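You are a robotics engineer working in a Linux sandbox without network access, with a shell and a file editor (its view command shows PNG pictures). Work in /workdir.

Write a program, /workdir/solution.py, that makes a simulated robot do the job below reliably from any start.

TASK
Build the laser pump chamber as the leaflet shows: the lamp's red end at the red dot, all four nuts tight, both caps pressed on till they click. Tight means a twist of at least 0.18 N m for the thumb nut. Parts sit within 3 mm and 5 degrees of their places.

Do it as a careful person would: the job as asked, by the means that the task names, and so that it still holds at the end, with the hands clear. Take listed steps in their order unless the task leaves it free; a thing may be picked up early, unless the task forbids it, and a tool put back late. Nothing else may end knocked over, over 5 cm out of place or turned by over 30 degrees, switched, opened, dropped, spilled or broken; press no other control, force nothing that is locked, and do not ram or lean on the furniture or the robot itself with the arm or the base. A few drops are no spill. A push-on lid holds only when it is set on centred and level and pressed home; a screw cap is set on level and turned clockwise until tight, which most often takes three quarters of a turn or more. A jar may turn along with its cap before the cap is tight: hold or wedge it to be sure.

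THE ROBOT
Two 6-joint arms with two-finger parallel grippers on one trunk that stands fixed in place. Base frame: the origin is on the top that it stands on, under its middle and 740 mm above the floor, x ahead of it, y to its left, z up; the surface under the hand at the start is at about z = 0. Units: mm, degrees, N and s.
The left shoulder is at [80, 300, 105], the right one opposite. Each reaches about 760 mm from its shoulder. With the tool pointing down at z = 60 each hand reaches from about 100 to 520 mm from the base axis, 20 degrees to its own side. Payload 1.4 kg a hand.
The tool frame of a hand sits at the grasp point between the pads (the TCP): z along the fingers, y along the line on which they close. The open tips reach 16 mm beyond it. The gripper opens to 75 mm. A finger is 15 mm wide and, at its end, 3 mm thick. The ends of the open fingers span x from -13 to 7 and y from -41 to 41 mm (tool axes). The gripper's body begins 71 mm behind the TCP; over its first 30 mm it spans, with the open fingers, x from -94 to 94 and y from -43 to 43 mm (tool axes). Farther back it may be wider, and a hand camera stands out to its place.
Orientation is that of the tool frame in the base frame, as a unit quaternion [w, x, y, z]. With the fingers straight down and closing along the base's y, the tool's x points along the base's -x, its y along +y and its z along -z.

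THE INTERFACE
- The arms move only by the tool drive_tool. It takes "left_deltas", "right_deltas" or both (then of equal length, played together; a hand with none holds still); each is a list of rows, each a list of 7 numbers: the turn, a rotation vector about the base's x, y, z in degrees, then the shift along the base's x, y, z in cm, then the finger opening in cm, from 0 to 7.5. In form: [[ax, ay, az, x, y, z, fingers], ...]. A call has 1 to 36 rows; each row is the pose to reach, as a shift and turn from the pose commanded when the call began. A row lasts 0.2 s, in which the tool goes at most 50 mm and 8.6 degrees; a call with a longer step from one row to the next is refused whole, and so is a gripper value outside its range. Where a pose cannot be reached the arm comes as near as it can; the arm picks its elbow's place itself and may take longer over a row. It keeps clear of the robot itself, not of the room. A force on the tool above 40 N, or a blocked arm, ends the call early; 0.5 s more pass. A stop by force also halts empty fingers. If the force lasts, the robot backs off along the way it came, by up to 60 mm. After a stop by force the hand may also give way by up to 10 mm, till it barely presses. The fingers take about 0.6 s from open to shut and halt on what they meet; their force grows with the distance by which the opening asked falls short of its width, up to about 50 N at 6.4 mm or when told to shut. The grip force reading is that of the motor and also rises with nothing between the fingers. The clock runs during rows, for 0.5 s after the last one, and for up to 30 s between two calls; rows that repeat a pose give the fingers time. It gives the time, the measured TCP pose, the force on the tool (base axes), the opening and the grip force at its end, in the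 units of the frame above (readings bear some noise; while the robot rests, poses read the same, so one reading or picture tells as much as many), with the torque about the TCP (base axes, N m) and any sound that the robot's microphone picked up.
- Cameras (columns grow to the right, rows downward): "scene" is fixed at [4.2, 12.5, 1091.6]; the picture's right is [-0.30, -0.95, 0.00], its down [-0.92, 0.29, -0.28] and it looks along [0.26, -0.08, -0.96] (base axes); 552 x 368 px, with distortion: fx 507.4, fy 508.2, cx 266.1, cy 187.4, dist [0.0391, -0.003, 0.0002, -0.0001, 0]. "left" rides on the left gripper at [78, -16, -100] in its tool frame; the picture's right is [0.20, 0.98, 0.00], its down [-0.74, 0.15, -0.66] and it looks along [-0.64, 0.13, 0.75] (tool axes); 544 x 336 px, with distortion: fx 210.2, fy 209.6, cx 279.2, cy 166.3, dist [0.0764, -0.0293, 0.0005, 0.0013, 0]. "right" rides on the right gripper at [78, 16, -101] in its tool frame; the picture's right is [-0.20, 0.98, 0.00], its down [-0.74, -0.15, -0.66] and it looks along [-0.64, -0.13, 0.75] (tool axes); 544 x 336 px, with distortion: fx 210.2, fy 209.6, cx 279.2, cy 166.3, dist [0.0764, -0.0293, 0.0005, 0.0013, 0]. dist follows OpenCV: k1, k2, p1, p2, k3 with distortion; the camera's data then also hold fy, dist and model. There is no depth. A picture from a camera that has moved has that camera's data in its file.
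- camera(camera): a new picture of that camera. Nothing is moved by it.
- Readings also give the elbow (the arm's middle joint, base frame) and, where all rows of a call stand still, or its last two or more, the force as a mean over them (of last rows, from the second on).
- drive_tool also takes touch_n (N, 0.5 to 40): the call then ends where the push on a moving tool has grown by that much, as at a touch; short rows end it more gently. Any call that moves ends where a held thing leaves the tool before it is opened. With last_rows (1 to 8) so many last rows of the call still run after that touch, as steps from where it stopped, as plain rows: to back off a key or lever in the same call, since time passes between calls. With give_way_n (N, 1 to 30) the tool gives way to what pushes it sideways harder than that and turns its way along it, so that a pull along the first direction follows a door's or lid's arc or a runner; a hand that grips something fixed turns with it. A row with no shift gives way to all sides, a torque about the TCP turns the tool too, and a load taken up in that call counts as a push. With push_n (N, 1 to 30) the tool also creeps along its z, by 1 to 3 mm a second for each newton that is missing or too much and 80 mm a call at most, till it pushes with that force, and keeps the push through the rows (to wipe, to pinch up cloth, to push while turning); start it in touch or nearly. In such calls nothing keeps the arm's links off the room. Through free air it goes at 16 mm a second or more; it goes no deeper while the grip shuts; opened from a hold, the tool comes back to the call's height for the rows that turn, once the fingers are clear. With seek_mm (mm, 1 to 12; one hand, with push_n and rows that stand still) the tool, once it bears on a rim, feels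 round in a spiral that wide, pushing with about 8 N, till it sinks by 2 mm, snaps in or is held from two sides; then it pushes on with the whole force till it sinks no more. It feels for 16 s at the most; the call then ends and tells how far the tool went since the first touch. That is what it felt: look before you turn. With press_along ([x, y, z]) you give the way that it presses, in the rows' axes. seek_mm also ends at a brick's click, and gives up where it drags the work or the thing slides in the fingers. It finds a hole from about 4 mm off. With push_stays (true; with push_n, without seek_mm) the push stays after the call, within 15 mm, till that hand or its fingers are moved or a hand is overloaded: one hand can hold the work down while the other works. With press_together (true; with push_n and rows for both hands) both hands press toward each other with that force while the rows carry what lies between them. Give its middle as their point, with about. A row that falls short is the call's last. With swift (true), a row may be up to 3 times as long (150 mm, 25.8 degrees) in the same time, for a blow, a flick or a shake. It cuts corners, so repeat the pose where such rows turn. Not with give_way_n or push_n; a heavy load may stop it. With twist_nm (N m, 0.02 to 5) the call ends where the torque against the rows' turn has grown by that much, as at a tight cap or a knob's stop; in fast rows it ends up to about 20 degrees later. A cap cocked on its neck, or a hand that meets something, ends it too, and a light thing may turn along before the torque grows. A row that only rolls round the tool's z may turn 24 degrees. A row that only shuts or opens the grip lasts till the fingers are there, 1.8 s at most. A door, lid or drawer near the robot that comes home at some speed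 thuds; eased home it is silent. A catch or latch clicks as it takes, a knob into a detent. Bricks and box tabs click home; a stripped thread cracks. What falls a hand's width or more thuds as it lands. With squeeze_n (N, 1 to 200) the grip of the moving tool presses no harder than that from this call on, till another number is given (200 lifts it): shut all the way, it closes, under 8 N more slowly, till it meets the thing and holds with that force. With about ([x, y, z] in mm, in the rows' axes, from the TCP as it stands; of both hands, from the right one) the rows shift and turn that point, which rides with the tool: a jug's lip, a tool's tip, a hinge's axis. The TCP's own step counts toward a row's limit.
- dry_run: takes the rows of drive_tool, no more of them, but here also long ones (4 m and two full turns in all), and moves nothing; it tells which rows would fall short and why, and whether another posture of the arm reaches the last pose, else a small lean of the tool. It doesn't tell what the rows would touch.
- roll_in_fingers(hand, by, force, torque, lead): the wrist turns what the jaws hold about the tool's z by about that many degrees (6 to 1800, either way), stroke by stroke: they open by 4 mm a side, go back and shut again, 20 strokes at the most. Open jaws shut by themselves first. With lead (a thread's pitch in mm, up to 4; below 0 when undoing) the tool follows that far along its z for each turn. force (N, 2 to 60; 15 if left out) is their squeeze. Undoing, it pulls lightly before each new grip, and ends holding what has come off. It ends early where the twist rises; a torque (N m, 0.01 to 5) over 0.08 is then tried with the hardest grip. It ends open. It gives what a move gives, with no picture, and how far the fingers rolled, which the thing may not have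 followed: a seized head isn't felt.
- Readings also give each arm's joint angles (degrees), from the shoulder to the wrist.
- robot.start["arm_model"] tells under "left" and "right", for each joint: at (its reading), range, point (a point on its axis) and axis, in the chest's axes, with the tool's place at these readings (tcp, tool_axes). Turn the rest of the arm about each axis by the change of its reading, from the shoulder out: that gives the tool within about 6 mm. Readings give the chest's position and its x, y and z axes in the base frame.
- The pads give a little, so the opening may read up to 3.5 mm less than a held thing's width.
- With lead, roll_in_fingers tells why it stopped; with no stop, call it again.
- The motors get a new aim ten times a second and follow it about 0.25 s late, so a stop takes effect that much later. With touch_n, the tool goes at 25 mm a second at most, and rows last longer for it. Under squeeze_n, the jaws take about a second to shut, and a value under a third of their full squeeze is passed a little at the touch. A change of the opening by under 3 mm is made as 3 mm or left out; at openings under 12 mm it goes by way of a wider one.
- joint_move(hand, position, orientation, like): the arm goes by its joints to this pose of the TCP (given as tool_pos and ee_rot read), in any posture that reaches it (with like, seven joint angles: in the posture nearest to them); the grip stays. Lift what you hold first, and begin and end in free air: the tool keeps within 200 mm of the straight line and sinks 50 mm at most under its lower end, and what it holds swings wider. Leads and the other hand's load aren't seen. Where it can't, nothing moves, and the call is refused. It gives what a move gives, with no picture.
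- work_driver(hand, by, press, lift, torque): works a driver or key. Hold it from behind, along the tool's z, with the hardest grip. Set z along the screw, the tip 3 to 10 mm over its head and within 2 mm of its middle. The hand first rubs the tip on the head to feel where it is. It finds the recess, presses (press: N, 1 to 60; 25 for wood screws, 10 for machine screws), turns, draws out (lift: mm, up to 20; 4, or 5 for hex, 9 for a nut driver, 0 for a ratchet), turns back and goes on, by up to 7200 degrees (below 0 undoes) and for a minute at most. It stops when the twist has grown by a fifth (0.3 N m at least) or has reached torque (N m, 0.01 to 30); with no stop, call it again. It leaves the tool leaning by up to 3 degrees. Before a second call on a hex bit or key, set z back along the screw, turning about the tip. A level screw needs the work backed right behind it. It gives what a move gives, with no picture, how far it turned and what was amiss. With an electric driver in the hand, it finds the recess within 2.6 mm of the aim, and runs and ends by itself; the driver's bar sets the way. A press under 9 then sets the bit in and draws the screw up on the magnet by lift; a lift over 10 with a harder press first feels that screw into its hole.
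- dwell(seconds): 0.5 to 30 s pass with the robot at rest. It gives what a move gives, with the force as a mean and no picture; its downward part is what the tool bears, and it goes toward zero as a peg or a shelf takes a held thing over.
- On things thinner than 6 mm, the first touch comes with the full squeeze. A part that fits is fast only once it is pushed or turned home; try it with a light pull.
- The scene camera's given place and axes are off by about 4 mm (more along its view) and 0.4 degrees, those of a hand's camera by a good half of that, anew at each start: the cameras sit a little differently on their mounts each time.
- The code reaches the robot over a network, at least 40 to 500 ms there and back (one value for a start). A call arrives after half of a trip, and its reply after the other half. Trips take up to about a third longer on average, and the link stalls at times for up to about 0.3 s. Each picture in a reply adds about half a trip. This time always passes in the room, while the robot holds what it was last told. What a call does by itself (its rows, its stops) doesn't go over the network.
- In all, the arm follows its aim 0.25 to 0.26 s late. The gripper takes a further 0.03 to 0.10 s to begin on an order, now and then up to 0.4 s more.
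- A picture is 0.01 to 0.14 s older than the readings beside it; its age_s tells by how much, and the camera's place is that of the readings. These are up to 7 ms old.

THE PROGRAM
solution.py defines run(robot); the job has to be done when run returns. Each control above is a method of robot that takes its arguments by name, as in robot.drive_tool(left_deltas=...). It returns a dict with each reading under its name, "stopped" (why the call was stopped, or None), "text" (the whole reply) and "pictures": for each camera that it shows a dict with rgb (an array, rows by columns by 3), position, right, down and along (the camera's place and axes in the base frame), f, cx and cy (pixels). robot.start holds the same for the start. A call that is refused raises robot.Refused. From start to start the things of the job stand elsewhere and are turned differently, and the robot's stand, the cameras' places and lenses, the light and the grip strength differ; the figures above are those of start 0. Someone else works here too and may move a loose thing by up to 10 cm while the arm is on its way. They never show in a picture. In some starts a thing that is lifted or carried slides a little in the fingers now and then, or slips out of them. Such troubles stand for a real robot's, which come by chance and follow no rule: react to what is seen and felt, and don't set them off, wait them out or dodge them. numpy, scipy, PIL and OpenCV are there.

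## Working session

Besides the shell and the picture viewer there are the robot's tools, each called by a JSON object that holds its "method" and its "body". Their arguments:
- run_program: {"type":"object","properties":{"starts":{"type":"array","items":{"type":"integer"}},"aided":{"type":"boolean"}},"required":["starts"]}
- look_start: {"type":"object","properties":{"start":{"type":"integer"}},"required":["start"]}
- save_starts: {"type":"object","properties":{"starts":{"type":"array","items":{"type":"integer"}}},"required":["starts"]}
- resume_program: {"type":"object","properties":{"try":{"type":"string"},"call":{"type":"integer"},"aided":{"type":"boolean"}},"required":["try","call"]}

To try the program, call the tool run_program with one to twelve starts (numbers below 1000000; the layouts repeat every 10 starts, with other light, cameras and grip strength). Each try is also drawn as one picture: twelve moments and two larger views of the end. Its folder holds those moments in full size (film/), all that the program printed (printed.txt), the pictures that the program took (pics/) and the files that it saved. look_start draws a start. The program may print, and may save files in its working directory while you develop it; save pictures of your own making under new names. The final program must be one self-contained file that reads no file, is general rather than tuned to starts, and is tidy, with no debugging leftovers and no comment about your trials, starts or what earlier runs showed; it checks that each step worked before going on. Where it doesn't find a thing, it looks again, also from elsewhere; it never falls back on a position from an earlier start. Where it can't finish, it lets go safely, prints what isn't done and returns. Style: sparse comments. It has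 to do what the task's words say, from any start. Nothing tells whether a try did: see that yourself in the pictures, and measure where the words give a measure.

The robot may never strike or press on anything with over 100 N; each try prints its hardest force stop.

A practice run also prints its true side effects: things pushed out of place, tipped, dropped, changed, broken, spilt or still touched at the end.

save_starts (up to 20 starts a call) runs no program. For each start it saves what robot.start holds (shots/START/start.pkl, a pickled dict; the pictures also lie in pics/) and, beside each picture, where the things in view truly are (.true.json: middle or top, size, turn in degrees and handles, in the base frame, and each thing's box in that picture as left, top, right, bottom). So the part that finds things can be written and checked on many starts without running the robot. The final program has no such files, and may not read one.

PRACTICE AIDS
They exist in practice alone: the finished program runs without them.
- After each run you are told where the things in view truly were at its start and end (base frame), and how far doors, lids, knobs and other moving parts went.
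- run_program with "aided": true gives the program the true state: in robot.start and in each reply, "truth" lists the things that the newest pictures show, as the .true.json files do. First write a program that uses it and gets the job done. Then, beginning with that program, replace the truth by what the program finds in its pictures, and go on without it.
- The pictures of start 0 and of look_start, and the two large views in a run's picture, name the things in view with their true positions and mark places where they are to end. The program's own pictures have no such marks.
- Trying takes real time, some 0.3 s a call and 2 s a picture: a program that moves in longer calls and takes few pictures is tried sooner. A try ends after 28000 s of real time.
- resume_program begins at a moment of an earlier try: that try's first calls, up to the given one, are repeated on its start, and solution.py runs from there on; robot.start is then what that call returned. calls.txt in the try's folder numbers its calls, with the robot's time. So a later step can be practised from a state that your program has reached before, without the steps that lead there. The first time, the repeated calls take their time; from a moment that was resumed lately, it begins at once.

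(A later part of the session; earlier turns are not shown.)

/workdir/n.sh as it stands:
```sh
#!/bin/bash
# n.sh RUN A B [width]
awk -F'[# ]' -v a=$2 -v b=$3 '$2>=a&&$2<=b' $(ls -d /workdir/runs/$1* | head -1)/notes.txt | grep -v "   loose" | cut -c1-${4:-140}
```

{"method": "run_program", "body": {"starts": [101,102,103,104,105,106,107,108,109,110,111,112], "aided": true}}

```text
start 101: the program ran to its end; ended at 1496 s after 568 calls; force stops 0; side effects: none; picture: runs/032_start101/film.png
truly, at the start (base frame, mm): tube saddle middle [288.0, -216.0, 12.0], turned -84.0 degrees; tube clamp middle [289.0, -325.0, 9.0], turned -94.0 degrees; tube saddle middle [254.0, -273.0, 12.0], turned -111.0 degrees; tube clamp middle [258.0, -400.0, 9.0], turned -68.0 degrees; flat reflector middle [437.0, 137.0, 7.0], turned 3.0 degrees; arched reflector middle [530.0, 231.0, 15.0], turned -9.0 degrees; laser rod middle [304.0, 209.0, 20.0], turned -108.0 degrees; arc lamp middle [259.0, 224.0, 20.0], turned -108.0 degrees; chamber cover middle [449.0, -347.0, 13.0], turned -106.0 degrees; thumb nut middle [460.0, -18.0, 8.0], turned -95.0 degrees; thumb nut middle [440.0, -71.0, 8.0], turned -102.0 degrees; thumb nut middle [478.0, -129.0, 8.0], turned -79.0 degrees; thumb nut middle [437.0, -205.0, 8.0], turned -104.0 degrees; blue port cap middle [456.0, 51.0, 11.0], turned -84.0 degrees; orange port cap middle [492.0, 27.0, 11.0], turned -101.0 degrees; tube rest middle [282.0, 216.0, 10.0], turned -108.0 degrees
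truly, at the end (base frame, mm): tube saddle middle [352.0, -217.0, 12.0], turned -81.0 degrees; tube clamp middle [289.0, -325.0, 9.0], turned -94.0 degrees; tube saddle middle [334.0, -104.0, 32.0], turned -90.0 degrees; tube clamp middle [258.0, -400.0, 9.0], turned -68.0 degrees; flat reflector middle [437.0, 137.0, 7.0], turned 3.0 degrees; arched reflector middle [530.0, 231.0, 15.0], turned -9.0 degrees; laser rod middle [304.0, 209.0, 20.0], turned -108.0 degrees; arc lamp middle [259.0, 224.0, 20.0], turned -108.0 degrees; chamber cover middle [449.0, -347.0, 13.0], turned -106.0 degrees; thumb nut middle [460.0, -18.0, 8.0], turned -95.0 degrees; thumb nut middle [440.0, -71.0, 8.0], turned -102.0 degrees; thumb nut middle [478.0, -129.0, 8.0], turned -79.0 degrees; thumb nut middle [437.0, -205.0, 8.0], turned -104.0 degrees; blue port cap middle [456.0, 51.0, 11.0], turned -84.0 degrees; orange port cap middle [492.0, 27.0, 11.0], turned -101.0 degrees; tube rest middle [282.0, 216.0, 10.0], turned -108.0 degrees
Trouble with the right saddle: test drop.
Trouble with the right saddle: the saddle is not where it was.
Trouble with the right saddle: the saddle does not go into its seat.
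Trouble with the right saddle: the saddle does not go into its seat.
Trouble with the right saddle: the saddle does not go into its seat.
Trouble with the right saddle: the saddle does not go into its seat.
Trouble with the right saddle: the saddle does not go into its seat.
Trouble with the right saddle: the saddle does not go into its seat.
Trouble with the right saddle: the saddle does not go into its seat.
Not done: right saddle, left saddle, flat reflector, laser rod, lamp, arched reflector, right clamp, left clamp, cover, far right thumb nut, blue cap, orange cap.

start 102: the program ran to its end; ended at 1636 s after 785 calls; force stops 0; side effects: none; picture: runs/032_start102/film.png
truly, at the start (base frame, mm): tube saddle middle [297.0, -221.0, 12.0], turned -92.0 degrees; tube clamp middle [425.0, -228.0, 9.0], turned -107.0 degrees; tube saddle middle [264.0, -285.0, 12.0], turned -90.0 degrees; tube clamp middle [344.0, -345.0, 9.0], turned -82.0 degrees; flat reflector middle [454.0, 124.0, 7.0], turned -1.0 degrees; arched reflector middle [348.0, 282.0, 15.0], turned 7.0 degrees; laser rod middle [227.0, 99.0, 20.0], turned -97.0 degrees; arc lamp middle [179.0, 105.0, 20.0], turned -97.0 degrees; chamber cover middle [464.0, -337.0, 13.0], turned -87.0 degrees; thumb nut middle [452.0, 15.0, 8.0], turned -70.0 degrees; thumb nut middle [462.0, -47.0, 8.0], turned -96.0 degrees; thumb nut middle [452.0, -108.0, 8.0], turned -124.0 degrees; thumb nut middle [495.0, -159.0, 8.0], turned -70.0 degrees; blue port cap middle [351.0, 141.0, 11.0], turned -69.0 degrees; orange port cap middle [499.0, 59.0, 11.0], turned -110.0 degrees; push knob middle [383.0, 500.0, 9.0], turned -90.0 degrees
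truly, at the end (base frame, mm): tube saddle middle [333.0, 5.0, 32.0], turned -90.0 degrees; tube saddle middle [332.0, -105.0, 32.0], turned -90.0 degrees; tube clamp middle [333.0, -105.0, 53.0], turned -90.0 degrees; laser rod middle [346.0, -51.0, 44.0], turned -90.0 degrees; arc lamp middle [320.0, -51.0, 44.0], turned -90.0 degrees; chamber cover middle [333.0, -51.0, 75.0], turned -90.0 degrees; thumb nut middle [454.0, 13.0, 8.0], turned -68.0 degrees; thumb nut middle [462.0, -47.0, 8.0], turned -96.0 degrees; thumb nut middle [439.0, -100.0, 8.0], turned -103.0 degrees; thumb nut middle [369.0, -104.0, 77.0], turned -12.0 degrees; blue port cap middle [363.0, 57.0, 32.0], turned -55.0 degrees; orange port cap middle [363.0, -157.0, 32.0], turned -156.0 degrees; push knob middle [333.0, 500.0, 9.0], turned -90.0 degrees; push knob middle [283.0, 500.0, 9.0], turned -90.0 degrees; push knob middle [383.0, 500.0, 9.0], turned -90.0 degrees; push knob middle [433.0, 500.0, 9.0], turned -90.0 degrees
Trouble with the right saddle: test drop.
Trouble with the right saddle: the saddle is not where it was.
Trouble with the left saddle: test drop.
Trouble with the flat reflector: test drop.
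Trouble with the laser rod: test drop.
Trouble with the arched reflector: test drop.
Trouble with the left clamp: the clamp does not go into its seat.
Trouble with the cover: test drop.
Trouble with the far right thumb nut: test drop.
Trouble with the far right thumb nut: the thumb nut did not come between the fingers.
Trouble with the orange cap: test drop.
The pump chamber is built.

start 103: the program ran to its end; ended at 1663 s after 743 calls; force stops 0; side effects: none; picture: runs/032_start103/film.png
truly, at the start (base frame, mm): tube saddle middle [203.0, -182.0, 12.0], turned -92.0 degrees; tube clamp middle [254.0, -247.0, 9.0], turned -91.0 degrees; tube saddle middle [335.0, -167.0, 12.0], turned -99.0 degrees; tube clamp middle [260.0, -315.0, 9.0], turned -84.0 degrees; flat reflector middle [440.0, 180.0, 7.0], turned 0.0 degrees; arched reflector middle [467.0, 283.0, 15.0], turned 29.0 degrees; laser rod middle [329.0, 296.0, 20.0], turned -74.0 degrees; arc lamp middle [283.0, 283.0, 20.0], turned -74.0 degrees; chamber cover middle [444.0, -307.0, 13.0], turned -104.0 degrees; thumb nut middle [452.0, 48.0, 8.0], turned -88.0 degrees; thumb nut middle [492.0, 3.0, 8.0], turned -103.0 degrees; thumb nut middle [428.0, -85.0, 8.0], turned -79.0 degrees; thumb nut middle [441.0, -150.0, 8.0], turned -81.0 degrees; blue port cap middle [421.0, 112.0, 11.0], turned -103.0 degrees; orange port cap middle [484.0, 122.0, 11.0], turned -94.0 degrees; tube rest middle [307.0, 290.0, 10.0], turned -74.0 degrees
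truly, at the end (base frame, mm): tube saddle middle [333.0, 55.0, 32.0], turned -90.0 degrees; tube saddle middle [333.0, -54.0, 32.0], turned -90.0 degrees; tube clamp middle [333.0, -54.0, 53.0], turned -90.0 degrees; flat reflector middle [333.0, 0.0, 27.0], turned -90.0 degrees; laser rod middle [346.0, 0.0, 44.0], turned -90.0 degrees; arc lamp middle [320.0, 1.0, 44.0], turned -90.0 degrees; chamber cover middle [332.0, -1.0, 75.0], turned -90.0 degrees; thumb nut middle [475.0, 38.0, 8.0], turned -91.0 degrees; thumb nut middle [478.0, -3.0, 8.0], turned -98.0 degrees; thumb nut middle [428.0, -85.0, 8.0], turned -79.0 degrees; thumb nut middle [369.0, -54.0, 77.0], turned 30.0 degrees; blue port cap middle [363.0, 107.0, 32.0], turned -63.0 degrees; orange port cap middle [363.0, -107.0, 32.0], turned -65.0 degrees; tube rest middle [306.0, 289.0, 10.0], turned -74.0 degrees; heat sink middle [378.0, 615.0, 11.0], turned 0.0 degrees; heat sink middle [378.0, 680.0, 11.0], turned 0.0 degrees
Trouble with the right saddle: test drop.
Trouble with the left saddle: test drop.
Trouble with the flat reflector: test drop.
Trouble with the laser rod: test drop.
Trouble with the cover: test drop.
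Trouble with the far right thumb nut: test drop.
Trouble with the blue cap: the blue cap is not where it was.
Trouble with the blue cap: the blue cap is nowhere to be seen.
Trouble with the blue cap: the blue cap is not where it was.
The pump chamber is built.

start 104: the program ran to its end; ended at 660 s after 249 calls; force stops 0; side effects: none; picture: runs/032_start104/film.png
truly, at the start (base frame, mm): tube saddle middle [351.0, -218.0, 12.0], turned -78.0 degrees; tube clamp middle [353.0, -285.0, 9.0], turned -119.0 degrees; tube saddle middle [221.0, -204.0, 12.0], turned -102.0 degrees; tube clamp middle [339.0, -387.0, 9.0], turned -125.0 degrees; flat reflector middle [450.0, 139.0, 7.0], turned 15.0 degrees; arched reflector middle [450.0, 241.0, 15.0], turned 1.0 degrees; laser rod middle [315.0, 233.0, 20.0], turned -115.0 degrees; arc lamp middle [272.0, 253.0, 20.0], turned -115.0 degrees; chamber cover middle [463.0, -335.0, 13.0], turned -90.0 degrees; thumb nut middle [447.0, 7.0, 8.0], turned -75.0 degrees; thumb nut middle [490.0, -48.0, 8.0], turned -117.0 degrees; thumb nut middle [493.0, -95.0, 8.0], turned -80.0 degrees; thumb nut middle [465.0, -206.0, 8.0], turned -115.0 degrees; blue port cap middle [490.0, 15.0, 11.0], turned -76.0 degrees; orange port cap middle [436.0, 65.0, 11.0], turned -104.0 degrees; tube rest middle [294.0, 242.0, 10.0], turned -115.0 degrees
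truly, at the end (base frame, mm): tube saddle middle [333.0, 4.0, 32.0], turned 89.0 degrees; tube clamp middle [353.0, -285.0, 9.0], turned -119.0 degrees; tube saddle middle [332.0, -104.0, 32.0], turned -90.0 degrees; tube clamp middle [339.0, -387.0, 9.0], turned -125.0 degrees; flat reflector middle [403.0, -6.0, 39.0], turned -6.0 degrees; arched reflector middle [450.0, 241.0, 15.0], turned 1.0 degrees; laser rod middle [315.0, 233.0, 20.0], turned -115.0 degrees; arc lamp middle [272.0, 253.0, 20.0], turned -115.0 degrees; chamber cover middle [463.0, -335.0, 13.0], turned -90.0 degrees; thumb nut middle [450.0, 7.0, 8.0], turned -77.0 degrees; thumb nut middle [490.0, -48.0, 8.0], turned -117.0 degrees; thumb nut middle [493.0, -95.0, 8.0], turned -80.0 degrees; thumb nut middle [465.0, -206.0, 8.0], turned -115.0 degrees; blue port cap middle [490.0, 15.0, 11.0], turned -76.0 degrees; orange port cap middle [436.0, 65.0, 11.0], turned -104.0 degrees; tube rest middle [294.0, 242.0, 10.0], turned -115.0 degrees
Trouble with the right saddle: test drop.
Trouble with the left saddle: test drop.
Trouble with the left saddle: the saddle slipped out of the fingers.
Trouble with the flat reflector: test drop.
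Trouble with the flat reflector: the flat reflector cannot be gripped where it seems to lie.
Trouble with the flat reflector: the flat reflector cannot be gripped where it seems to lie.
Trouble with the flat reflector: the flat reflector cannot be gripped where it seems to lie.
Trouble with the flat reflector: the flat reflector cannot be gripped where it seems to lie.
Trouble with the flat reflector: the flat reflector cannot be gripped where it seems to lie.
Trouble with the flat reflector: the flat reflector cannot be gripped where it seems to lie.
Trouble with the flat reflector: the flat reflector cannot be gripped where it seems to lie.
Trouble with the flat reflector: the flat reflector cannot be gripped where it seems to lie.
Not done: flat reflector, laser rod, lamp, arched reflector, right clamp, left clamp, cover, far right thumb nut, blue cap, orange cap.

start 105: the program ran to its end; ended at 1770 s after 842 calls; force stops 0; side effects: none; picture: runs/032_start105/film.png
truly, at the start (base frame, mm): tube saddle middle [187.0, -206.0, 12.0], turned -98.0 degrees; tube clamp middle [242.0, -333.0, 9.0], turned -83.0 degrees; tube saddle middle [314.0, -238.0, 12.0], turned -65.0 degrees; tube clamp middle [318.0, -404.0, 9.0], turned -88.0 degrees; flat reflector middle [436.0, 147.0, 7.0], turned 0.0 degrees; arched reflector middle [517.0, 225.0, 15.0], turned -10.0 degrees; laser rod middle [313.0, 214.0, 20.0], turned -117.0 degrees; arc lamp middle [270.0, 235.0, 20.0], turned -117.0 degrees; chamber cover middle [451.0, -302.0, 13.0], turned -93.0 degrees; thumb nut middle [491.0, -91.0, 8.0], turned -106.0 degrees; thumb nut middle [462.0, -17.0, 8.0], turned -118.0 degrees; thumb nut middle [432.0, -95.0, 8.0], turned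 -75.0 degrees; thumb nut middle [440.0, -201.0, 8.0], turned -117.0 degrees; blue port cap middle [454.0, 69.0, 11.0], turned -120.0 degrees; orange port cap middle [503.0, 57.0, 11.0], turned -94.0 degrees; tube rest middle [292.0, 224.0, 10.0], turned -117.0 degrees
truly, at the end (base frame, mm): tube saddle middle [334.0, 5.0, 32.0], turned 90.0 degrees; tube clamp middle [332.0, -105.0, 53.0], turned -90.0 degrees; tube saddle middle [332.0, -105.0, 32.0], turned -90.0 degrees; tube clamp middle [334.0, 4.0, 53.0], turned 90.0 degrees; laser rod middle [346.0, -50.0, 44.0], turned 90.0 degrees; arc lamp middle [320.0, -51.0, 44.0], turned -90.0 degrees; chamber cover middle [332.0, -51.0, 75.0], turned -90.0 degrees; thumb nut middle [475.0, -271.0, 8.0], turned -75.0 degrees; thumb nut middle [462.0, -17.0, 8.0], turned -118.0 degrees; thumb nut middle [416.0, -188.0, 8.0], turned 135.0 degrees; thumb nut middle [369.0, -104.0, 77.0], turned -40.0 degrees; blue port cap middle [363.0, 57.0, 32.0], turned -109.0 degrees; orange port cap middle [363.0, -157.0, 32.0], turned 156.0 degrees; tube rest middle [291.0, 225.0, 10.0], turned -117.0 degrees; pump chamber leaflet middle [632.0, -43.0, 133.0], turned -92.0 degrees
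Trouble with the right saddle: test drop.
Trouble with the left saddle: the saddle is not where it was.
Trouble with the left saddle: test drop.
Trouble with the arched reflector: test drop.
Trouble with the arched reflector: the arched reflector has slid in the fingers.
Trouble with the left clamp: test drop.
Trouble with the far right thumb nut: the thumb nut slipped out of the fingers.
Trouble with the far right thumb nut: test drop.
Trouble with the blue cap: test drop.
Trouble with the orange cap: test drop.
Trouble with the orange cap: the thumb nut slipped out of the fingers.
The pump chamber is built.

start 106: the program ran to its end; ended at 1597 s after 696 calls; force stops 0; side effects: none; picture: runs/032_start106/film.png
truly, at the start (base frame, mm): tube saddle middle [320.0, -170.0, 12.0], turned -93.0 degrees; tube clamp middle [295.0, -278.0, 9.0], turned -85.0 degrees; tube saddle middle [210.0, -212.0, 12.0], turned -124.0 degrees; tube clamp middle [367.0, -342.0, 9.0], turned -71.0 degrees; flat reflector middle [446.0, 197.0, 7.0], turned -6.0 degrees; arched reflector middle [473.0, 306.0, 15.0], turned 25.0 degrees; laser rod middle [349.0, 215.0, 20.0], turned -93.0 degrees; arc lamp middle [301.0, 217.0, 20.0], turned -93.0 degrees; chamber cover middle [437.0, -233.0, 13.0], turned -89.0 degrees; thumb nut middle [450.0, 51.0, 8.0], turned -85.0 degrees; thumb nut middle [467.0, -2.0, 8.0], turned -56.0 degrees; thumb nut middle [477.0, -83.0, 8.0], turned -68.0 degrees; thumb nut middle [434.0, -134.0, 8.0], turned -99.0 degrees; blue port cap middle [449.0, 110.0, 11.0], turned -83.0 degrees; orange port cap middle [491.0, 75.0, 11.0], turned -79.0 degrees; tube rest middle [325.0, 216.0, 10.0], turned -93.0 degrees
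truly, at the end (base frame, mm): tube saddle middle [333.0, 54.0, 32.0], turned -90.0 degrees; tube clamp middle [332.0, -55.0, 53.0], turned -90.0 degrees; tube saddle middle [333.0, -54.0, 32.0], turned -90.0 degrees; laser rod middle [346.0, 1.0, 44.0], turned -90.0 degrees; arc lamp middle [320.0, 0.0, 44.0], turned -90.0 degrees; chamber cover middle [333.0, -1.0, 75.0], turned -90.0 degrees; thumb nut middle [450.0, 51.0, 8.0], turned -85.0 degrees; thumb nut middle [467.0, -2.0, 8.0], turned -56.0 degrees; thumb nut middle [477.0, -83.0, 8.0], turned -68.0 degrees; thumb nut middle [369.0, -54.0, 77.0], turned 18.0 degrees; blue port cap middle [363.0, 107.0, 32.0], turned -53.0 degrees; orange port cap middle [363.0, -107.0, 32.0], turned -47.0 degrees; tube rest middle [324.0, 215.0, 10.0], turned -94.0 degrees; pump chamber leaflet middle [623.0, -23.0, 133.0], turned -89.0 degrees
Trouble with the right saddle: test drop.
Trouble with the right saddle: the saddle slipped out of the fingers.
Trouble with the left saddle: test drop.
Trouble with the laser rod: test drop.
Trouble with the laser rod: the laser rod is not home yet.
Trouble with the left clamp: test drop.
Trouble with the cover: the cover is not where it was.
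Trouble with the cover: test drop.
Trouble with the far right thumb nut: test drop.
Trouble with the orange cap: test drop.
The pump chamber is built.

start 107: the program ran to its end; ended at 1620 s after 735 calls; force stops 0; side effects: none; picture: runs/032_start107/film.png
truly, at the start (base frame, mm): tube saddle middle [312.0, -180.0, 12.0], turned -81.0 degrees; tube clamp middle [291.0, -273.0, 9.0], turned -88.0 degrees; tube saddle middle [268.0, -238.0, 12.0], turned -90.0 degrees; tube clamp middle [385.0, -353.0, 9.0], turned -110.0 degrees; flat reflector middle [420.0, 181.0, 7.0], turned -24.0 degrees; arched reflector middle [447.0, 324.0, 15.0], turned 13.0 degrees; laser rod middle [326.0, 286.0, 20.0], turned -90.0 degrees; arc lamp middle [278.0, 286.0, 20.0], turned -90.0 degrees; chamber cover middle [449.0, -236.0, 13.0], turned -88.0 degrees; thumb nut middle [484.0, 56.0, 8.0], turned -69.0 degrees; thumb nut middle [423.0, 6.0, 8.0], turned -92.0 degrees; thumb nut middle [471.0, -9.0, 8.0], turned -124.0 degrees; thumb nut middle [469.0, -77.0, 8.0], turned -97.0 degrees; blue port cap middle [421.0, 71.0, 11.0], turned -97.0 degrees; orange port cap middle [486.0, 103.0, 11.0], turned -81.0 degrees; tube rest middle [303.0, 286.0, 10.0], turned -90.0 degrees
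truly, at the end (base frame, mm): tube saddle middle [333.0, -55.0, 32.0], turned -90.0 degrees; tube clamp middle [332.0, -55.0, 53.0], turned -90.0 degrees; tube saddle middle [333.0, 55.0, 32.0], turned -90.0 degrees; tube clamp middle [333.0, 54.0, 53.0], turned -91.0 degrees; flat reflector middle [333.0, 0.0, 27.0], turned -90.0 degrees; laser rod middle [346.0, 0.0, 44.0], turned -90.0 degrees; arc lamp middle [320.0, 0.0, 44.0], turned -90.0 degrees; chamber cover middle [333.0, -1.0, 75.0], turned -90.0 degrees; thumb nut middle [484.0, 56.0, 8.0], turned -69.0 degrees; thumb nut middle [423.0, 6.0, 8.0], turned -92.0 degrees; thumb nut middle [471.0, -9.0, 8.0], turned -124.0 degrees; thumb nut middle [369.0, -54.0, 77.0], turned -64.0 degrees; blue port cap middle [363.0, 107.0, 32.0], turned -128.0 degrees; orange port cap middle [363.0, -107.0, 32.0], turned -51.0 degrees; tube rest middle [304.0, 286.0, 10.0], turned -90.0 degrees; push knob middle [383.0, 550.0, 9.0], turned -90.0 degrees
Trouble with the right saddle: the saddle slipped out of the fingers.
Trouble with the left saddle: test drop.
Trouble with the laser rod: the laser rod slipped out of the fingers.
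Trouble with the lamp: test drop.
Trouble with the arched reflector: test drop.
Trouble with the right clamp: test drop.
Trouble with the left clamp: test drop.
Trouble with the cover: test drop.
Trouble with the far right thumb nut: test drop.
The pump chamber is built.

start 108: the program ran to its end; ended at 1651 s after 768 calls; force stops 0; side effects: none; picture: runs/032_start108/film.png
truly, at the start (base frame, mm): tube saddle middle [206.0, -105.0, 12.0], turned -109.0 degrees; tube clamp middle [349.0, -267.0, 9.0], turned -113.0 degrees; tube saddle middle [235.0, -182.0, 12.0], turned -101.0 degrees; tube clamp middle [335.0, -345.0, 9.0], turned -122.0 degrees; flat reflector middle [449.0, 198.0, 7.0], turned 28.0 degrees; arched reflector middle [461.0, 327.0, 15.0], turned 5.0 degrees; laser rod middle [339.0, 270.0, 20.0], turned -104.0 degrees; arc lamp middle [292.0, 281.0, 20.0], turned -104.0 degrees; chamber cover middle [471.0, -267.0, 13.0], turned -90.0 degrees; thumb nut middle [496.0, 6.0, 8.0], turned -105.0 degrees; thumb nut middle [437.0, -11.0, 8.0], turned -92.0 degrees; thumb nut middle [468.0, -58.0, 8.0], turned -82.0 degrees; thumb nut middle [353.0, -170.0, 8.0], turned -58.0 degrees; blue port cap middle [434.0, 41.0, 11.0], turned -105.0 degrees; orange port cap middle [442.0, 112.0, 11.0], turned -99.0 degrees; tube rest middle [316.0, 275.0, 10.0], turned -104.0 degrees
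truly, at the end (base frame, mm): tube saddle middle [332.0, 55.0, 32.0], turned 90.0 degrees; tube clamp middle [333.0, -54.0, 53.0], turned -90.0 degrees; tube saddle middle [333.0, -55.0, 32.0], turned -90.0 degrees; tube clamp middle [333.0, 54.0, 53.0], turned 90.0 degrees; laser rod middle [346.0, 1.0, 44.0], turned 90.0 degrees; arc lamp middle [320.0, 1.0, 44.0], turned -90.0 degrees; chamber cover middle [333.0, -1.0, 75.0], turned -90.0 degrees; thumb nut middle [496.0, 6.0, 8.0], turned -105.0 degrees; thumb nut middle [437.0, -11.0, 8.0], turned -92.0 degrees; thumb nut middle [468.0, -58.0, 8.0], turned -82.0 degrees; thumb nut middle [369.0, -54.0, 77.0], turned -6.0 degrees; orange port cap middle [363.0, -107.0, 32.0], turned -76.0 degrees; tube rest middle [315.0, 275.0, 10.0], turned -104.0 degrees; push knob middle [333.0, 550.0, 9.0], turned -90.0 degrees; push knob middle [283.0, 550.0, 9.0], turned -90.0 degrees; push knob middle [383.0, 550.0, 9.0], turned -90.0 degrees
Trouble with the right saddle: test drop.
Trouble with the left saddle: test drop.
Trouble with the flat reflector: test drop.
Trouble with the lamp: test drop.
Trouble with the arched reflector: test drop.
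Trouble with the left clamp: test drop.
Trouble with the cover: the cover slipped out of the fingers.
Trouble with the far right thumb nut: test drop.
Trouble with the blue cap: test drop.
Trouble with the orange cap: test drop.
The pump chamber is built.

start 109: the program ran to its end; ended at 1692 s after 781 calls; force stops 0; side effects: none; picture: runs/032_start109/film.png
truly, at the start (base frame, mm): tube saddle middle [357.0, -171.0, 12.0], turned -89.0 degrees; tube clamp middle [229.0, -139.0, 9.0], turned -101.0 degrees; tube saddle middle [215.0, -216.0, 12.0], turned -102.0 degrees; tube clamp middle [281.0, -339.0, 9.0], turned -97.0 degrees; flat reflector middle [459.0, 193.0, 7.0], turned -31.0 degrees; arched reflector middle [468.0, 321.0, 15.0], turned -38.0 degrees; laser rod middle [347.0, 280.0, 20.0], turned -86.0 degrees; arc lamp middle [299.0, 277.0, 20.0], turned -86.0 degrees; chamber cover middle [455.0, -291.0, 13.0], turned -85.0 degrees; thumb nut middle [493.0, -30.0, 8.0], turned -87.0 degrees; thumb nut middle [449.0, 48.0, 8.0], turned -121.0 degrees; thumb nut middle [486.0, -76.0, 8.0], turned -105.0 degrees; thumb nut middle [434.0, -87.0, 8.0], turned -70.0 degrees; blue port cap middle [353.0, 164.0, 11.0], turned -92.0 degrees; orange port cap middle [496.0, 120.0, 11.0], turned -96.0 degrees; tube rest middle [324.0, 279.0, 10.0], turned -86.0 degrees
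truly, at the end (base frame, mm): tube saddle middle [333.0, -54.0, 32.0], turned -90.0 degrees; tube clamp middle [332.0, 54.0, 53.0], turned -90.0 degrees; tube saddle middle [333.0, 55.0, 32.0], turned 90.0 degrees; tube clamp middle [332.0, -54.0, 53.0], turned -90.0 degrees; flat reflector middle [333.0, 0.0, 27.0], turned -90.0 degrees; laser rod middle [346.0, 1.0, 44.0], turned -90.0 degrees; arc lamp middle [320.0, 1.0, 44.0], turned -90.0 degrees; chamber cover middle [332.0, 1.0, 75.0], turned -90.0 degrees; thumb nut middle [410.0, -298.0, 8.0], turned 123.0 degrees; thumb nut middle [449.0, 48.0, 8.0], turned -121.0 degrees; thumb nut middle [449.0, -64.0, 8.0], turned -91.0 degrees; thumb nut middle [369.0, -54.0, 77.0], turned 28.0 degrees; orange port cap middle [363.0, -107.0, 32.0], turned -163.0 degrees; tube rest middle [323.0, 279.0, 10.0], turned -87.0 degrees; pump chamber leaflet middle [632.0, 0.0, 133.0], turned -90.0 degrees
Trouble with the right saddle: test drop.
Trouble with the left saddle: test drop.
Trouble with the flat reflector: test drop.
Trouble with the flat reflector: the flat reflector has slid in the fingers.
Trouble with the lamp: test drop.
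Trouble with the cover: test drop.
Trouble with the far right thumb nut: test drop.
Trouble with the orange cap: test drop.
Trouble with the orange cap: the orange cap is not home yet.
The pump chamber is built.

start 110: the program ran to its end; ended at 1726 s after 870 calls; force stops 0; side effects: none; picture: runs/032_start110/film.png
truly, at the start (base frame, mm): tube saddle middle [202.0, -166.0, 12.0], turned -84.0 degrees; tube clamp middle [298.0, -282.0, 9.0], turned -78.0 degrees; tube saddle middle [279.0, -215.0, 12.0], turned -84.0 degrees; tube clamp middle [265.0, -351.0, 9.0], turned -87.0 degrees; flat reflector middle [442.0, 209.0, 7.0], turned -14.0 degrees; arched reflector middle [441.0, 345.0, 15.0], turned -6.0 degrees; laser rod middle [331.0, 272.0, 20.0], turned -111.0 degrees; arc lamp middle [286.0, 289.0, 20.0], turned -111.0 degrees; chamber cover middle [449.0, -284.0, 13.0], turned -91.0 degrees; thumb nut middle [451.0, 44.0, 8.0], turned -65.0 degrees; thumb nut middle [485.0, -23.0, 8.0], turned -90.0 degrees; thumb nut middle [365.0, -160.0, 8.0], turned -78.0 degrees; thumb nut middle [422.0, -155.0, 8.0], turned -119.0 degrees; blue port cap middle [448.0, 90.0, 11.0], turned -98.0 degrees; orange port cap middle [443.0, 134.0, 11.0], turned -112.0 degrees; tube rest middle [309.0, 281.0, 10.0], turned -111.0 degrees
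truly, at the end (base frame, mm): tube clamp middle [333.0, -54.0, 53.0], turned -90.0 degrees; tube saddle middle [332.0, -55.0, 32.0], turned -90.0 degrees; tube clamp middle [334.0, 54.0, 53.0], turned 90.0 degrees; arched reflector middle [333.0, -1.0, 46.0], turned -90.0 degrees; arc lamp middle [320.0, -1.0, 44.0], turned -90.0 degrees; chamber cover middle [405.0, -36.0, 48.0], turned -95.0 degrees; thumb nut middle [431.0, 271.0, 8.0], turned -125.0 degrees; thumb nut middle [485.0, -23.0, 8.0], turned -90.0 degrees; thumb nut middle [365.0, -160.0, 8.0], turned -78.0 degrees; thumb nut middle [422.0, -155.0, 8.0], turned -119.0 degrees; tube rest middle [308.0, 281.0, 10.0], turned -111.0 degrees; push knob middle [333.0, 550.0, 9.0], turned -90.0 degrees; push knob middle [283.0, 550.0, 9.0], turned -90.0 degrees; push knob middle [383.0, 550.0, 9.0], turned -90.0 degrees; push knob middle [433.0, 550.0, 9.0], turned -90.0 degrees; relay middle [493.0, 550.0, 16.0], turned -90.0 degrees
Trouble with the right saddle: test drop.
Trouble with the left saddle: test drop.
Trouble with the laser rod: test drop.
Trouble with the cover: test drop.
Trouble with the cover: the cover cannot be gripped where it seems to lie.
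Trouble with the cover: the cover is nowhere to be seen.
Trouble with the cover: the cover is nowhere to be seen.
Trouble with the cover: the cover is nowhere to be seen.
Trouble with the cover: the cover is nowhere to be seen.
Trouble with the cover: the cover is nowhere to be seen.
Trouble with the cover: the cover is nowhere to be seen.
Trouble with the cover: the cover is nowhere to be seen.
Not done: cover, far right thumb nut, blue cap, orange cap.

start 111: the program ran to its end; ended at 1661 s after 776 calls; force stops 0; side effects: none; picture: runs/032_start111/film.png
truly, at the start (base frame, mm): tube saddle middle [288.0, -216.0, 12.0], turned -84.0 degrees; tube clamp middle [289.0, -325.0, 9.0], turned -94.0 degrees; tube saddle middle [254.0, -273.0, 12.0], turned -111.0 degrees; tube clamp middle [258.0, -400.0, 9.0], turned -68.0 degrees; flat reflector middle [437.0, 137.0, 7.0], turned 3.0 degrees; arched reflector middle [530.0, 231.0, 15.0], turned -9.0 degrees; laser rod middle [304.0, 209.0, 20.0], turned -108.0 degrees; arc lamp middle [259.0, 224.0, 20.0], turned -108.0 degrees; chamber cover middle [449.0, -347.0, 13.0], turned -106.0 degrees; thumb nut middle [460.0, -18.0, 8.0], turned -95.0 degrees; thumb nut middle [440.0, -71.0, 8.0], turned -102.0 degrees; thumb nut middle [478.0, -129.0, 8.0], turned -79.0 degrees; thumb nut middle [437.0, -205.0, 8.0], turned -104.0 degrees; blue port cap middle [456.0, 51.0, 11.0], turned -84.0 degrees; orange port cap middle [492.0, 27.0, 11.0], turned -101.0 degrees; tube rest middle [282.0, 216.0, 10.0], turned -108.0 degrees
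truly, at the end (base frame, mm): tube saddle middle [333.0, -104.0, 32.0], turned -90.0 degrees; tube clamp middle [333.0, -104.0, 53.0], turned -90.0 degrees; tube saddle middle [333.0, 5.0, 32.0], turned -90.0 degrees; tube clamp middle [333.0, 4.0, 53.0], turned -90.0 degrees; flat reflector middle [333.0, -50.0, 27.0], turned -90.0 degrees; laser rod middle [346.0, -51.0, 44.0], turned -90.0 degrees; arc lamp middle [320.0, -49.0, 44.0], turned -90.0 degrees; chamber cover middle [333.0, -51.0, 75.0], turned -90.0 degrees; thumb nut middle [460.0, -18.0, 8.0], turned -95.0 degrees; thumb nut middle [369.0, -104.0, 77.0], turned 131.0 degrees; thumb nut middle [268.0, -336.0, 13.0], turned -169.0 degrees; blue port cap middle [363.0, 57.0, 32.0], turned -146.0 degrees; orange port cap middle [363.0, -157.0, 32.0], turned 68.0 degrees; tube rest middle [281.0, 216.0, 10.0], turned -108.0 degrees; push knob middle [383.0, 500.0, 9.0], turned -90.0 degrees; pump chamber leaflet middle [637.0, -44.0, 133.0], turned -93.0 degrees
Trouble with the right saddle: test drop.
Trouble with the left saddle: test drop.
Trouble with the left saddle: the saddle slipped out of the fingers.
Trouble with the lamp: test drop.
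Trouble with the cover: test drop.
Trouble with the cover: the cover cannot be gripped where it seems to lie.
Trouble with the far right thumb nut: test drop.
Trouble with the far right thumb nut: the thumb nut is not where it was.
Trouble with the orange cap: test drop.
The pump chamber is built.

start 112: the program ran to its end; ended at 1524 s after 779 calls; force stops 0; side effects: none; picture: runs/032_start112/film.png
truly, at the start (base frame, mm): tube saddle middle [297.0, -221.0, 12.0], turned -92.0 degrees; tube clamp middle [425.0, -228.0, 9.0], turned -107.0 degrees; tube saddle middle [264.0, -285.0, 12.0], turned -90.0 degrees; tube clamp middle [344.0, -345.0, 9.0], turned -82.0 degrees; flat reflector middle [454.0, 124.0, 7.0], turned -1.0 degrees; arched reflector middle [348.0, 282.0, 15.0], turned 7.0 degrees; laser rod middle [227.0, 99.0, 20.0], turned -97.0 degrees; arc lamp middle [179.0, 105.0, 20.0], turned -97.0 degrees; chamber cover middle [464.0, -337.0, 13.0], turned -87.0 degrees; thumb nut middle [452.0, 15.0, 8.0], turned -70.0 degrees; thumb nut middle [462.0, -47.0, 8.0], turned -96.0 degrees; thumb nut middle [452.0, -108.0, 8.0], turned -124.0 degrees; thumb nut middle [495.0, -159.0, 8.0], turned -70.0 degrees; blue port cap middle [351.0, 141.0, 11.0], turned -69.0 degrees; orange port cap middle [499.0, 59.0, 11.0], turned -110.0 degrees; push knob middle [383.0, 500.0, 9.0], turned -90.0 degrees
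truly, at the end (base frame, mm): tube saddle middle [333.0, 5.0, 32.0], turned -90.0 degrees; tube clamp middle [332.0, -105.0, 53.0], turned -90.0 degrees; tube saddle middle [333.0, -104.0, 32.0], turned -90.0 degrees; tube clamp middle [333.0, 4.0, 53.0], turned -90.0 degrees; laser rod middle [346.0, -49.0, 44.0], turned -90.0 degrees; arc lamp middle [320.0, -51.0, 44.0], turned -90.0 degrees; chamber cover middle [332.0, -50.0, 75.0], turned -90.0 degrees; thumb nut middle [452.0, 15.0, 8.0], turned -70.0 degrees; thumb nut middle [462.0, -47.0, 8.0], turned -96.0 degrees; thumb nut middle [369.0, -104.0, 77.0], turned -103.0 degrees; thumb nut middle [495.0, -159.0, 8.0], turned -70.0 degrees; blue port cap middle [363.0, 57.0, 32.0], turned 7.0 degrees; orange port cap middle [363.0, -157.0, 32.0], turned -160.0 degrees; push knob middle [383.0, 500.0, 9.0], turned -90.0 degrees; push knob middle [433.0, 500.0, 9.0], turned -90.0 degrees; tube rest middle [204.0, 102.0, 10.0], turned -97.0 degrees
Trouble with the right saddle: test drop.
Trouble with the left saddle: test drop.
Trouble with the arched reflector: test drop.
Trouble with the right clamp: test drop.
Trouble with the left clamp: test drop.
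Trouble with the cover: test drop.
Trouble with the far right thumb nut: test drop.
Trouble with the blue cap: the blue cap is not where it was.
Trouble with the blue cap: the blue cap is not where it was.
Trouble with the blue cap: test drop.
Trouble with the orange cap: the orange cap is not where it was.
The pump chamber is built.
```

```bash
cd /workdir && ./n.sh 032_start101 52 125 220 | head -50
```

```text
#54 lagging [-0.8 -0.8 -5.6 -0.6 -0.2 0.1] [0.4 0.2 2.3]
#59 lagging [-1.6 -0.9 -4.9 0.2 -0.4 -0.1] [-0.5 -0.3 -0.5]
#61 base 0.59 [-0.2 -0.1 0.7 0.2 -0.1 0.1 0.0 0.0 0.0]
#61 fallen 35 [np.float32(19.0), np.float32(78.0)] ['(2.17 0.30 [333.3 -103.3 20.1] 0.16)', '(2.16 0.30 [333.3 -103.4 20.1] 0.17)', '(0.47 0.17 [337.9 -93.3 88.3] 89.78)']
#61   colour ['(0.38 0.16 [319.5 -64.8 30.7] 41.27)', '(0.36 0.15 [318.0 -63.9 32.7] 40.39)', '(0.32 0.14 [334.7 -65.8 49.3] 139.85)']
#61   lies [286.5 -216.5 0.4] 0.31 Terr[-1.5 -0.4 0.4]y-84t0
#62 plan saddle 2.79 right 16 5.02 [-1.4 0.0 23.4] 6.57 0.21 [331.4 -103.6 43.6] 5.00
#64 refit saddle 0.25 1.00 0.00 [-2.6 -4.2 0.3 1.1 0.3 -2.2] Terr[-66.0 -5.8 0.7]y-83t0
#65 refit saddle 0.30 1.00 0.06 [9.9 -4.8 0.9 0.2 0.6 1.3] Terr[-53.5 -6.2 1.3]y-83t0
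#65 PRINT Trouble with the right saddle: the saddle is not where it was.
#74 fallen 26 [np.float32(19.0)] ['(8.12 0.66 [333.4 -103.0 19.1] 0.11)', '(8.12 0.66 [333.4 -103.0 19.1] 0.11)', '(8.10 0.66 [333.4 -103.1 19.1] 0.08)']
#74   colour ['(6.41 0.59 [349.7 -214.6 -0.6] 0.20)', '(6.41 0.59 [349.7 -214.7 -0.6] 0.18)', '(6.41 0.59 [349.7 -214.7 -0.6] 0.19)']
#81 lagging [-0.5 -0.4 -5.6 0.2 -0.4 0.4] [0.3 0.2 -0.1]
#83 fallen 50 [np.float32(19.0), np.float32(78.0)] ['(10.16 0.58 [349.9 -214.5 -0.8] 0.09)', '(6.12 0.45 [333.1 -103.1 19.7] 0.22)', '(6.10 0.45 [333.1 -103.1 19.7] 0.22)']
#83   colour ['(4.89 0.45 [333.1 -103.1 19.7] 0.21)', '(4.89 0.45 [333.1 -103.1 19.7] 0.26)', '(4.89 0.45 [333.1 -103.1 19.7] 0.25)']
#83   lies [349.9 -214.5 -0.8] 0.09 Terr[-0.1 0.5 -0.8]y-83t0
#84 plan saddle 1.98 right 16 0.09 [0.0 0.0 23.0] 7.13 0.21 [332.8 -103.6 43.2] 0.00
#87 refit saddle 0.84 1.00 0.57 [0.0 -1.5 0.6 -2.3 -0.4 -0.1] Terr[-0.2 -0.5 -0.1]y-83t0
#90 refit saddle 0.77 1.00 0.28 [-0.4 1.7 1.0 0.7 0.1 0.5] Terr[-0.6 1.0 0.9]y-83t0
#91 gripped [0.2 -0.9 -0.8 -0.1 0.1 0.2] [0.2 0.6 1.4 0.7 -0.0 0.6] 17.50
#93 hold saddle 0.89 [0.2 0.2 0.3 -0.8 0.2 -0.4] 17.50 Terr[-0.1 0.7 0.6]y-83t1
#96 hold saddle 0.81 [-0.1 0.1 0.2 -0.1 -0.1 -0.1] 17.50 Terr[0.7 0.4 -0.8]y-90t0
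#98   down 59.20 [-0.6 -1.1 -57.1 -0.2 0.2 -0.0]
#99   rub 59.20 [-0.1 -0.4 -52.6 -0.2 0.1 0.1]
#100   down 46.60 [-1.4 -0.7 -46.8 -0.3 0.3 0.1]
#101   rub 46.60 [0.0 -0.5 -41.7 -0.3 0.1 0.0]
#102 EVENT None stopped in row 6 (right hand): the force on the tool changed by as much as was asked; the  False
#103   home [0.0 -1.7 -21.5 -1.6 1.5 -0.0]
#104   AGAIN Terr[0.1 2.0 -2.2]y-90t1
#108 hold saddle 0.78 [0.4 -0.1 -0.2 0.4 1.3 0.2] 17.50 Terr[0.3 -0.2 0.3]y-90t2
#110   down 59.20 [-0.5 -1.4 -55.5 0.3 0.0 -0.1]
#111   down 46.60 [-0.9 -1.7 -43.8 0.1 0.2 -0.1]
#112   rub 46.60 [0.1 -0.8 -37.5 -0.2 0.2 -0.0]
#113 EVENT None stopped in row 5 (right hand): the force on the tool changed by as much as was asked; the  False
#114   home [-0.9 -1.0 -20.7 -1.1 1.2 -0.2]
#115   AGAIN Terr[-0.1 1.4 -2.6]y-90t1
#119 hold saddle 0.80 [0.2 -0.2 -0.1 0.4 0.8 -0.1] 17.50 Terr[0.8 0.9 -0.2]y-90t3
#121   down 59.20 [0.2 -0.1 -57.4 -0.2 -0.1 -0.0]
#122   rub 59.20 [0.0 -0.9 -50.5 -0.5 0.2 -0.0]
#123   down 46.60 [-0.2 -0.9 -45.2 -0.5 0.3 -0.0]
#124   rub 46.60 [-0.1 -0.6 -39.1 -0.6 0.1 0.1]
#125 EVENT None stopped in row 6 (right hand): the force on the tool changed by as much as was asked; the  False
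```

```bash
cd /workdir && grep -E "DROP|fallen|lies|PRINT|plan" runs/032_start104/notes.txt | cut -c1-200 | sed -n '8,32p'; echo; grep -E "DROP|fallen|colour|lies|PRINT|plan" runs/032_start110/notes.txt | cut -c1-220 | awk '/DROP cover/{f=1} f' | head -24
```

```text
#85 plan saddle 4.89 right 16 28.14 [2.8 -0.0 23.7] 68.41 -0.23 [330.5 4.5 43.9] 10.00
#96 DROP saddle 0.79 [340.8 -36.6 91.0]
#97 PRINT Trouble with the left saddle: test drop.
#105 fallen 44 [np.float32(19.0), np.float32(78.0)] ['(9.15 0.64 [329.1 -19.3 47.5] 179.71)', '(5.54 0.48 [329.0 -19.3 23.5] 0.26)', '(2.45 0.33 [312.8 -23.3 47.5] 179.62)']
#105   lies [329.1 -19.3 47.5] 179.71 Terr[0.0 0.7 0.5]y104t180
#108 plan saddle 6.29 right 16 11.72 [-3.3 0.0 -5.8] 13.77 -120.00 [260.0 -240.0 56.1] 60.00
#131 fallen 4 [] []
#137 fallen 20 [np.float32(16.0), np.float32(19.0)] ['(8.56 0.51 [319.8 -218.3 -0.4] 0.13)', '(6.47 0.46 [319.8 -218.3 23.6] 179.86)', '(1.37 0.21 [320.8 -208.9 13.9] 92.21)']
#137   lies [319.8 -218.3 -0.4] 0.13 Terr[-0.2 0.7 -0.4]y87t0
#138 plan saddle 4.70 right 16 9.87 [22.8 0.0 23.7] -3.55 -0.23 [310.5 4.6 43.9] 10.00
#145 PRINT Trouble with the left saddle: the saddle slipped out of the fingers.
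#155 fallen 23 [np.float32(16.0), np.float32(19.0)] ['(9.56 0.63 [315.5 -219.6 0.2] 0.45)', '(9.55 0.63 [315.5 -219.6 0.2] 0.45)', '(6.92 0.55 [315.5 -219.5 24.2] 179.52)']
#155   lies [315.5 -219.6 0.2] 0.45 Terr[-0.5 0.5 0.2]y86t0
#156 plan saddle 4.71 right 16 9.93 [22.8 0.0 23.7] -4.58 -0.23 [310.5 4.6 43.9] 10.00
#181 plan flat reflector 5.01 left 16 10.29 [0.0 2.8 20.2] 14.85 -90.23 [333.0 -46.7 40.4] 10.00
#191 DROP flat reflector 0.55 [394.4 31.0 92.5]
#192 PRINT Trouble with the flat reflector: test drop.
#199 fallen 18 [np.float32(19.0), np.float32(44.0)] ['(0.19 0.09 [396.5 -24.7 24.0] 0.50)', '(0.14 0.10 [402.6 -46.8 16.5] 0.15)', '(0.14 0.09 [409.7 10.9 31.5] 179.77)']
#199   lies [398.2 -5.4 34.7] 52.83 Terr[0.3 0.1 -0.4]y-6t53
#199 PRINT Trouble with the flat reflector: the flat reflector cannot be gripped where it seems to lie.
#206 fallen 28 [np.float32(19.0), np.float32(44.0)] ['(0.41 0.13 [405.2 30.5 20.4] 0.91)', '(0.36 0.14 [408.1 12.8 17.4] 0.07)', '(0.33 0.12 [397.7 -9.9 45.8] 0.56)']
#206   lies [398.1 -5.2 34.7] 53.29 Terr[0.3 0.3 -0.4]y-6t53
#206 PRINT Trouble with the flat reflector: the flat reflector cannot be gripped where it seems to lie.
#212 fallen 30 [np.float32(19.0), np.float32(44.0)] ['(0.44 0.16 [393.5 2.8 58.2] 178.37)', '(0.41 0.14 [405.4 33.1 18.0] 0.18)', '(0.39 0.13 [409.1 10.4 20.5] 0.26)']
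#212   lies [398.0 -5.0 34.4] 52.74 Terr[0.1 0.5 -0.7]y-6t53

#341 DROP cover 0.73 [387.8 -62.4 96.9]
#342 PRINT Trouble with the cover: test drop.
#348 fallen 5 [np.float32(19.0), np.float32(62.0)] ['(0.11 0.06 [338.4 -0.8 60.4] 0.53)', '(0.08 0.05 [338.2 2.8 61.9] 0.87)', '(0.08 0.05 [336.9 -0.4 81.7] 2.95)']
#348   colour ['(4.68 0.47 [397.0 -36.1 41.2] 61.21)', '(4.68 0.47 [397.0 -36.1 41.2] 61.21)', '(3.94 0.43 [397.2 -36.2 41.2] 61.02)']
#348   lies [397.0 -36.1 41.2] 61.21 Terr[3.1 -1.1 -0.7]y-95t61
#351 plan thumb nut 3.06 left 16 0.02 [0.0 -0.0 19.0] 60.00 0.00 [440.0 270.0 19.0] 0.00
#371 fallen 24 [] ['(5.76 0.60 [439.6 270.8 -1.1] 0.19)', '(5.75 0.60 [439.6 270.8 -1.1] 0.20)', '(5.75 0.60 [439.6 270.8 -1.1] 0.20)']
#371   colour ['(4.60 0.61 [439.1 270.8 -1.2] 2.20)', '(4.53 0.60 [439.3 270.7 -1.2] 1.70)', '(4.49 0.60 [438.9 270.7 -1.2] 3.06)']
#371   lies [439.6 270.8 -1.1] 0.19 Terr[8.7 -0.2 -1.6]y-125t0
#371   lies [488.0 -27.0 0.3] 0.03 Terr[3.0 -4.0 -0.2]y-90t0
#371   lies [423.2 -156.2 -0.3] 0.02 Terr[1.2 -1.2 -0.8]y-119t0
#371   lies [366.0 -160.5 -0.1] 0.02 Terr[1.0 -0.5 -0.6]y-78t0
#371 PRINT Trouble with the cover: the cover cannot be gripped where it seems to lie.
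#379 fallen 6 [np.float32(19.0), np.float32(62.0)] ['(0.12 0.07 [388.4 -24.3 19.2] 0.55)', '(0.10 0.06 [336.8 0.3 64.7] 1.16)', '(0.10 0.06 [338.3 2.8 61.0] 0.60)']
#379   colour ['(0.71 0.18 [388.7 -31.9 44.2] 67.39)', '(0.67 0.20 [386.4 -31.6 43.4] 70.30)', '(0.17 0.08 [393.7 -38.3 52.1] 53.95)']
#450 PRINT Trouble with the cover: the cover is nowhere to be seen.
#518 PRINT Trouble with the cover: the cover is nowhere to be seen.
#588 PRINT Trouble with the cover: the cover is nowhere to be seen.
#657 PRINT Trouble with the cover: the cover is nowhere to be seen.
#725 PRINT Trouble with the cover: the cover is nowhere to be seen.
#799 PRINT Trouble with the cover: the cover is nowhere to be seen.
#868 PRINT Trouble with the cover: the cover is nowhere to be seen.
#870 PRINT Not done: cover, far right thumb nut, blue cap, orange cap.
```

```bash
cd /workdir && ./n.sh 032_start101 50 62 200 | head; cat dev/vw.py; python3 dev/d1.py runs/032_start101 51 62 | cut -c1-170; ls runs/032_start104/pics | sed -n '60,75p'
```

```text
#50 PRINT Trouble with the right saddle: test drop.
#54 lagging [-0.8 -0.8 -5.6 -0.6 -0.2 0.1] [0.4 0.2 2.3]
#59 lagging [-1.6 -0.9 -4.9 0.2 -0.4 -0.1] [-0.5 -0.3 -0.5]
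#61 base 0.59 [-0.2 -0.1 0.7 0.2 -0.1 0.1 0.0 0.0 0.0]
#61 fallen 35 [np.float32(19.0), np.float32(78.0)] ['(2.17 0.30 [333.3 -103.3 20.1] 0.16)', '(2.16 0.30 [333.3 -103.4 20.1] 0.17)', '(0.47 0.17 [337.9 -93.3 88.3] 89.78)']
#61   colour ['(0.38 0.16 [319.5 -64.8 30.7] 41.27)', '(0.36 0.15 [318.0 -63.9 32.7] 40.39)', '(0.32 0.14 [334.7 -65.8 49.3] 139.85)']
#61   lies [286.5 -216.5 0.4] 0.31 Terr[-1.5 -0.4 0.4]y-84t0
#62 plan saddle 2.79 right 16 5.02 [-1.4 0.0 23.4] 6.57 0.21 [331.4 -103.6 43.6] 5.00
# vw.py scale RUN:call ... : raw pictures side by side
import sys,os;sys.path.insert(0,'/workdir/dev')
import devrun,numpy as np,cv2,glob
sc=float(sys.argv[1]);ims=[];C={}
for a in sys.argv[2:]:
    r,i=a.split(':');d=glob.glob('/workdir/runs/'+r+'*')[0]
    if d not in C:C={d:devrun.read(d)[1]}
    n0=int(open(d+'/from.txt').read().split('_')[-1][:-4]) if os.path.exists(d+'/from.txt') else 0
    L=C[d];j=int(i)-1-n0
    while L[j][0]!='camera':j-=1
    p=list(L[j][2]['pictures'].values())[0]
    im=cv2.resize(p['rgb'][::-1,::-1,::-1],None,fx=sc,fy=sc,interpolation=cv2.INTER_AREA if sc<1 else cv2.INTER_CUBIC)
    cv2.putText(im,f'{r[-2:]}:{j+1+n0}',(3,14),0,.5,(0,255,255),1);ims.append(im)
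k=max(1,int(1400/ims[0].shape[1]));ims+=[ims[0]*0]*(-len(ims)%k if len(ims)>k else 0)
cv2.imwrite('/workdir/v/a.png',np.vstack([np.hstack(ims[i:i+k]) for i in range(0,len(ims),k)]))
51 drive_tool right 7 [  3.  -14.4  20.   -2.1  -1.   -4.2   7.5] {} t 96.5 pos [ 312.2 -115.7   73.2] F [-1.8 -0.5  0.4] M [-0.02, 0.07, -0.02] gap 74.9 q   
52 camera {'camera': 'right'}
53 drive_tool right 3 [ 0.1 -0.1 -0.1  0.  -0.1  2.5  7.5] {} t 98.7 pos [ 310.8 -116.7   94.7] F [-0.3 -1.1 -0.4] M [0.03, 0.01, -0.04] gap 74.9 q   
54 drive_tool right 28 [-14.9   5.1 119.9   4.3  -1.2  -1.7   7.5] {} t 105.2 pos [ 354.4 -128.    84. ] F [0.4 0.2 2.3] M [-0.01, 0.04, -0.01] gap 74.9 q   
55 drive_tool right 2 [-0.7 -0.3  0.3 -0.1  0.  -0.6  7.5] {} t 106.5 pos [ 353.5 -128.4   77.5] F [ 0.4 -0.4  0.2] M [0.02, 0.01, 0.01] gap 74.9 q   
56 camera {'camera': 'right'}
57 drive_tool right 3 [-0.  -0.1 -0.1  0.  -0.1  2.5  7.5] {} t 108.6 pos [ 351.7 -130.1   97. ] F [ 0.5  0.5 -0.7] M [0.02, 0.0, -0.03] gap 74.9 q   
58 drive_tool right 36 [  10.6  -18.7 -167.9   -4.1    3.    -2.4    7.5] {} t 116.7 pos [311.3 -98.9  77.2] F [-0.5 -0.8 -1.1] M [-0.01, -0.03, 0.02] gap 74.9 q   
59 drive_tool right 4 [  1.3  -2.7 -10.6   0.7   0.5  -0.    7.5] {} t 118.4 pos [318.6 -93.2  76.9] F [-0.5 -0.3 -0.5] M [0.01, 0.0, 0.03] gap 74.9 q   
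60 drive_tool right 2 [ 0.3 -0.6 -0.2 -0.1 -0.1 -0.4  7.5] {} t 119.6 pos [318.3 -94.5  71.7] F [1.  0.6 0.6] M [-0.01, 0.09, 0.03] gap 74.9 q   
61 camera {'camera': 'right'}
62 dry every row is in reach
085_right.png
089_right.json
089_right.png
100_right.json
100_right.png
104_right.json
104_right.png
108_right.json
108_right.png
111_right.json
111_right.png
117_right.json
117_right.png
121_right.json
121_right.png
125_right.json
```

```bash
cd /workdir && python3 dev/vw.py 0.85 032_start101:52 032_start101:56 032_start101:61 032_start104:194 032_start104:196 032_start104:199 032_start110:344 032_start110:346 032_start110:348
```

```text
(no output)
```

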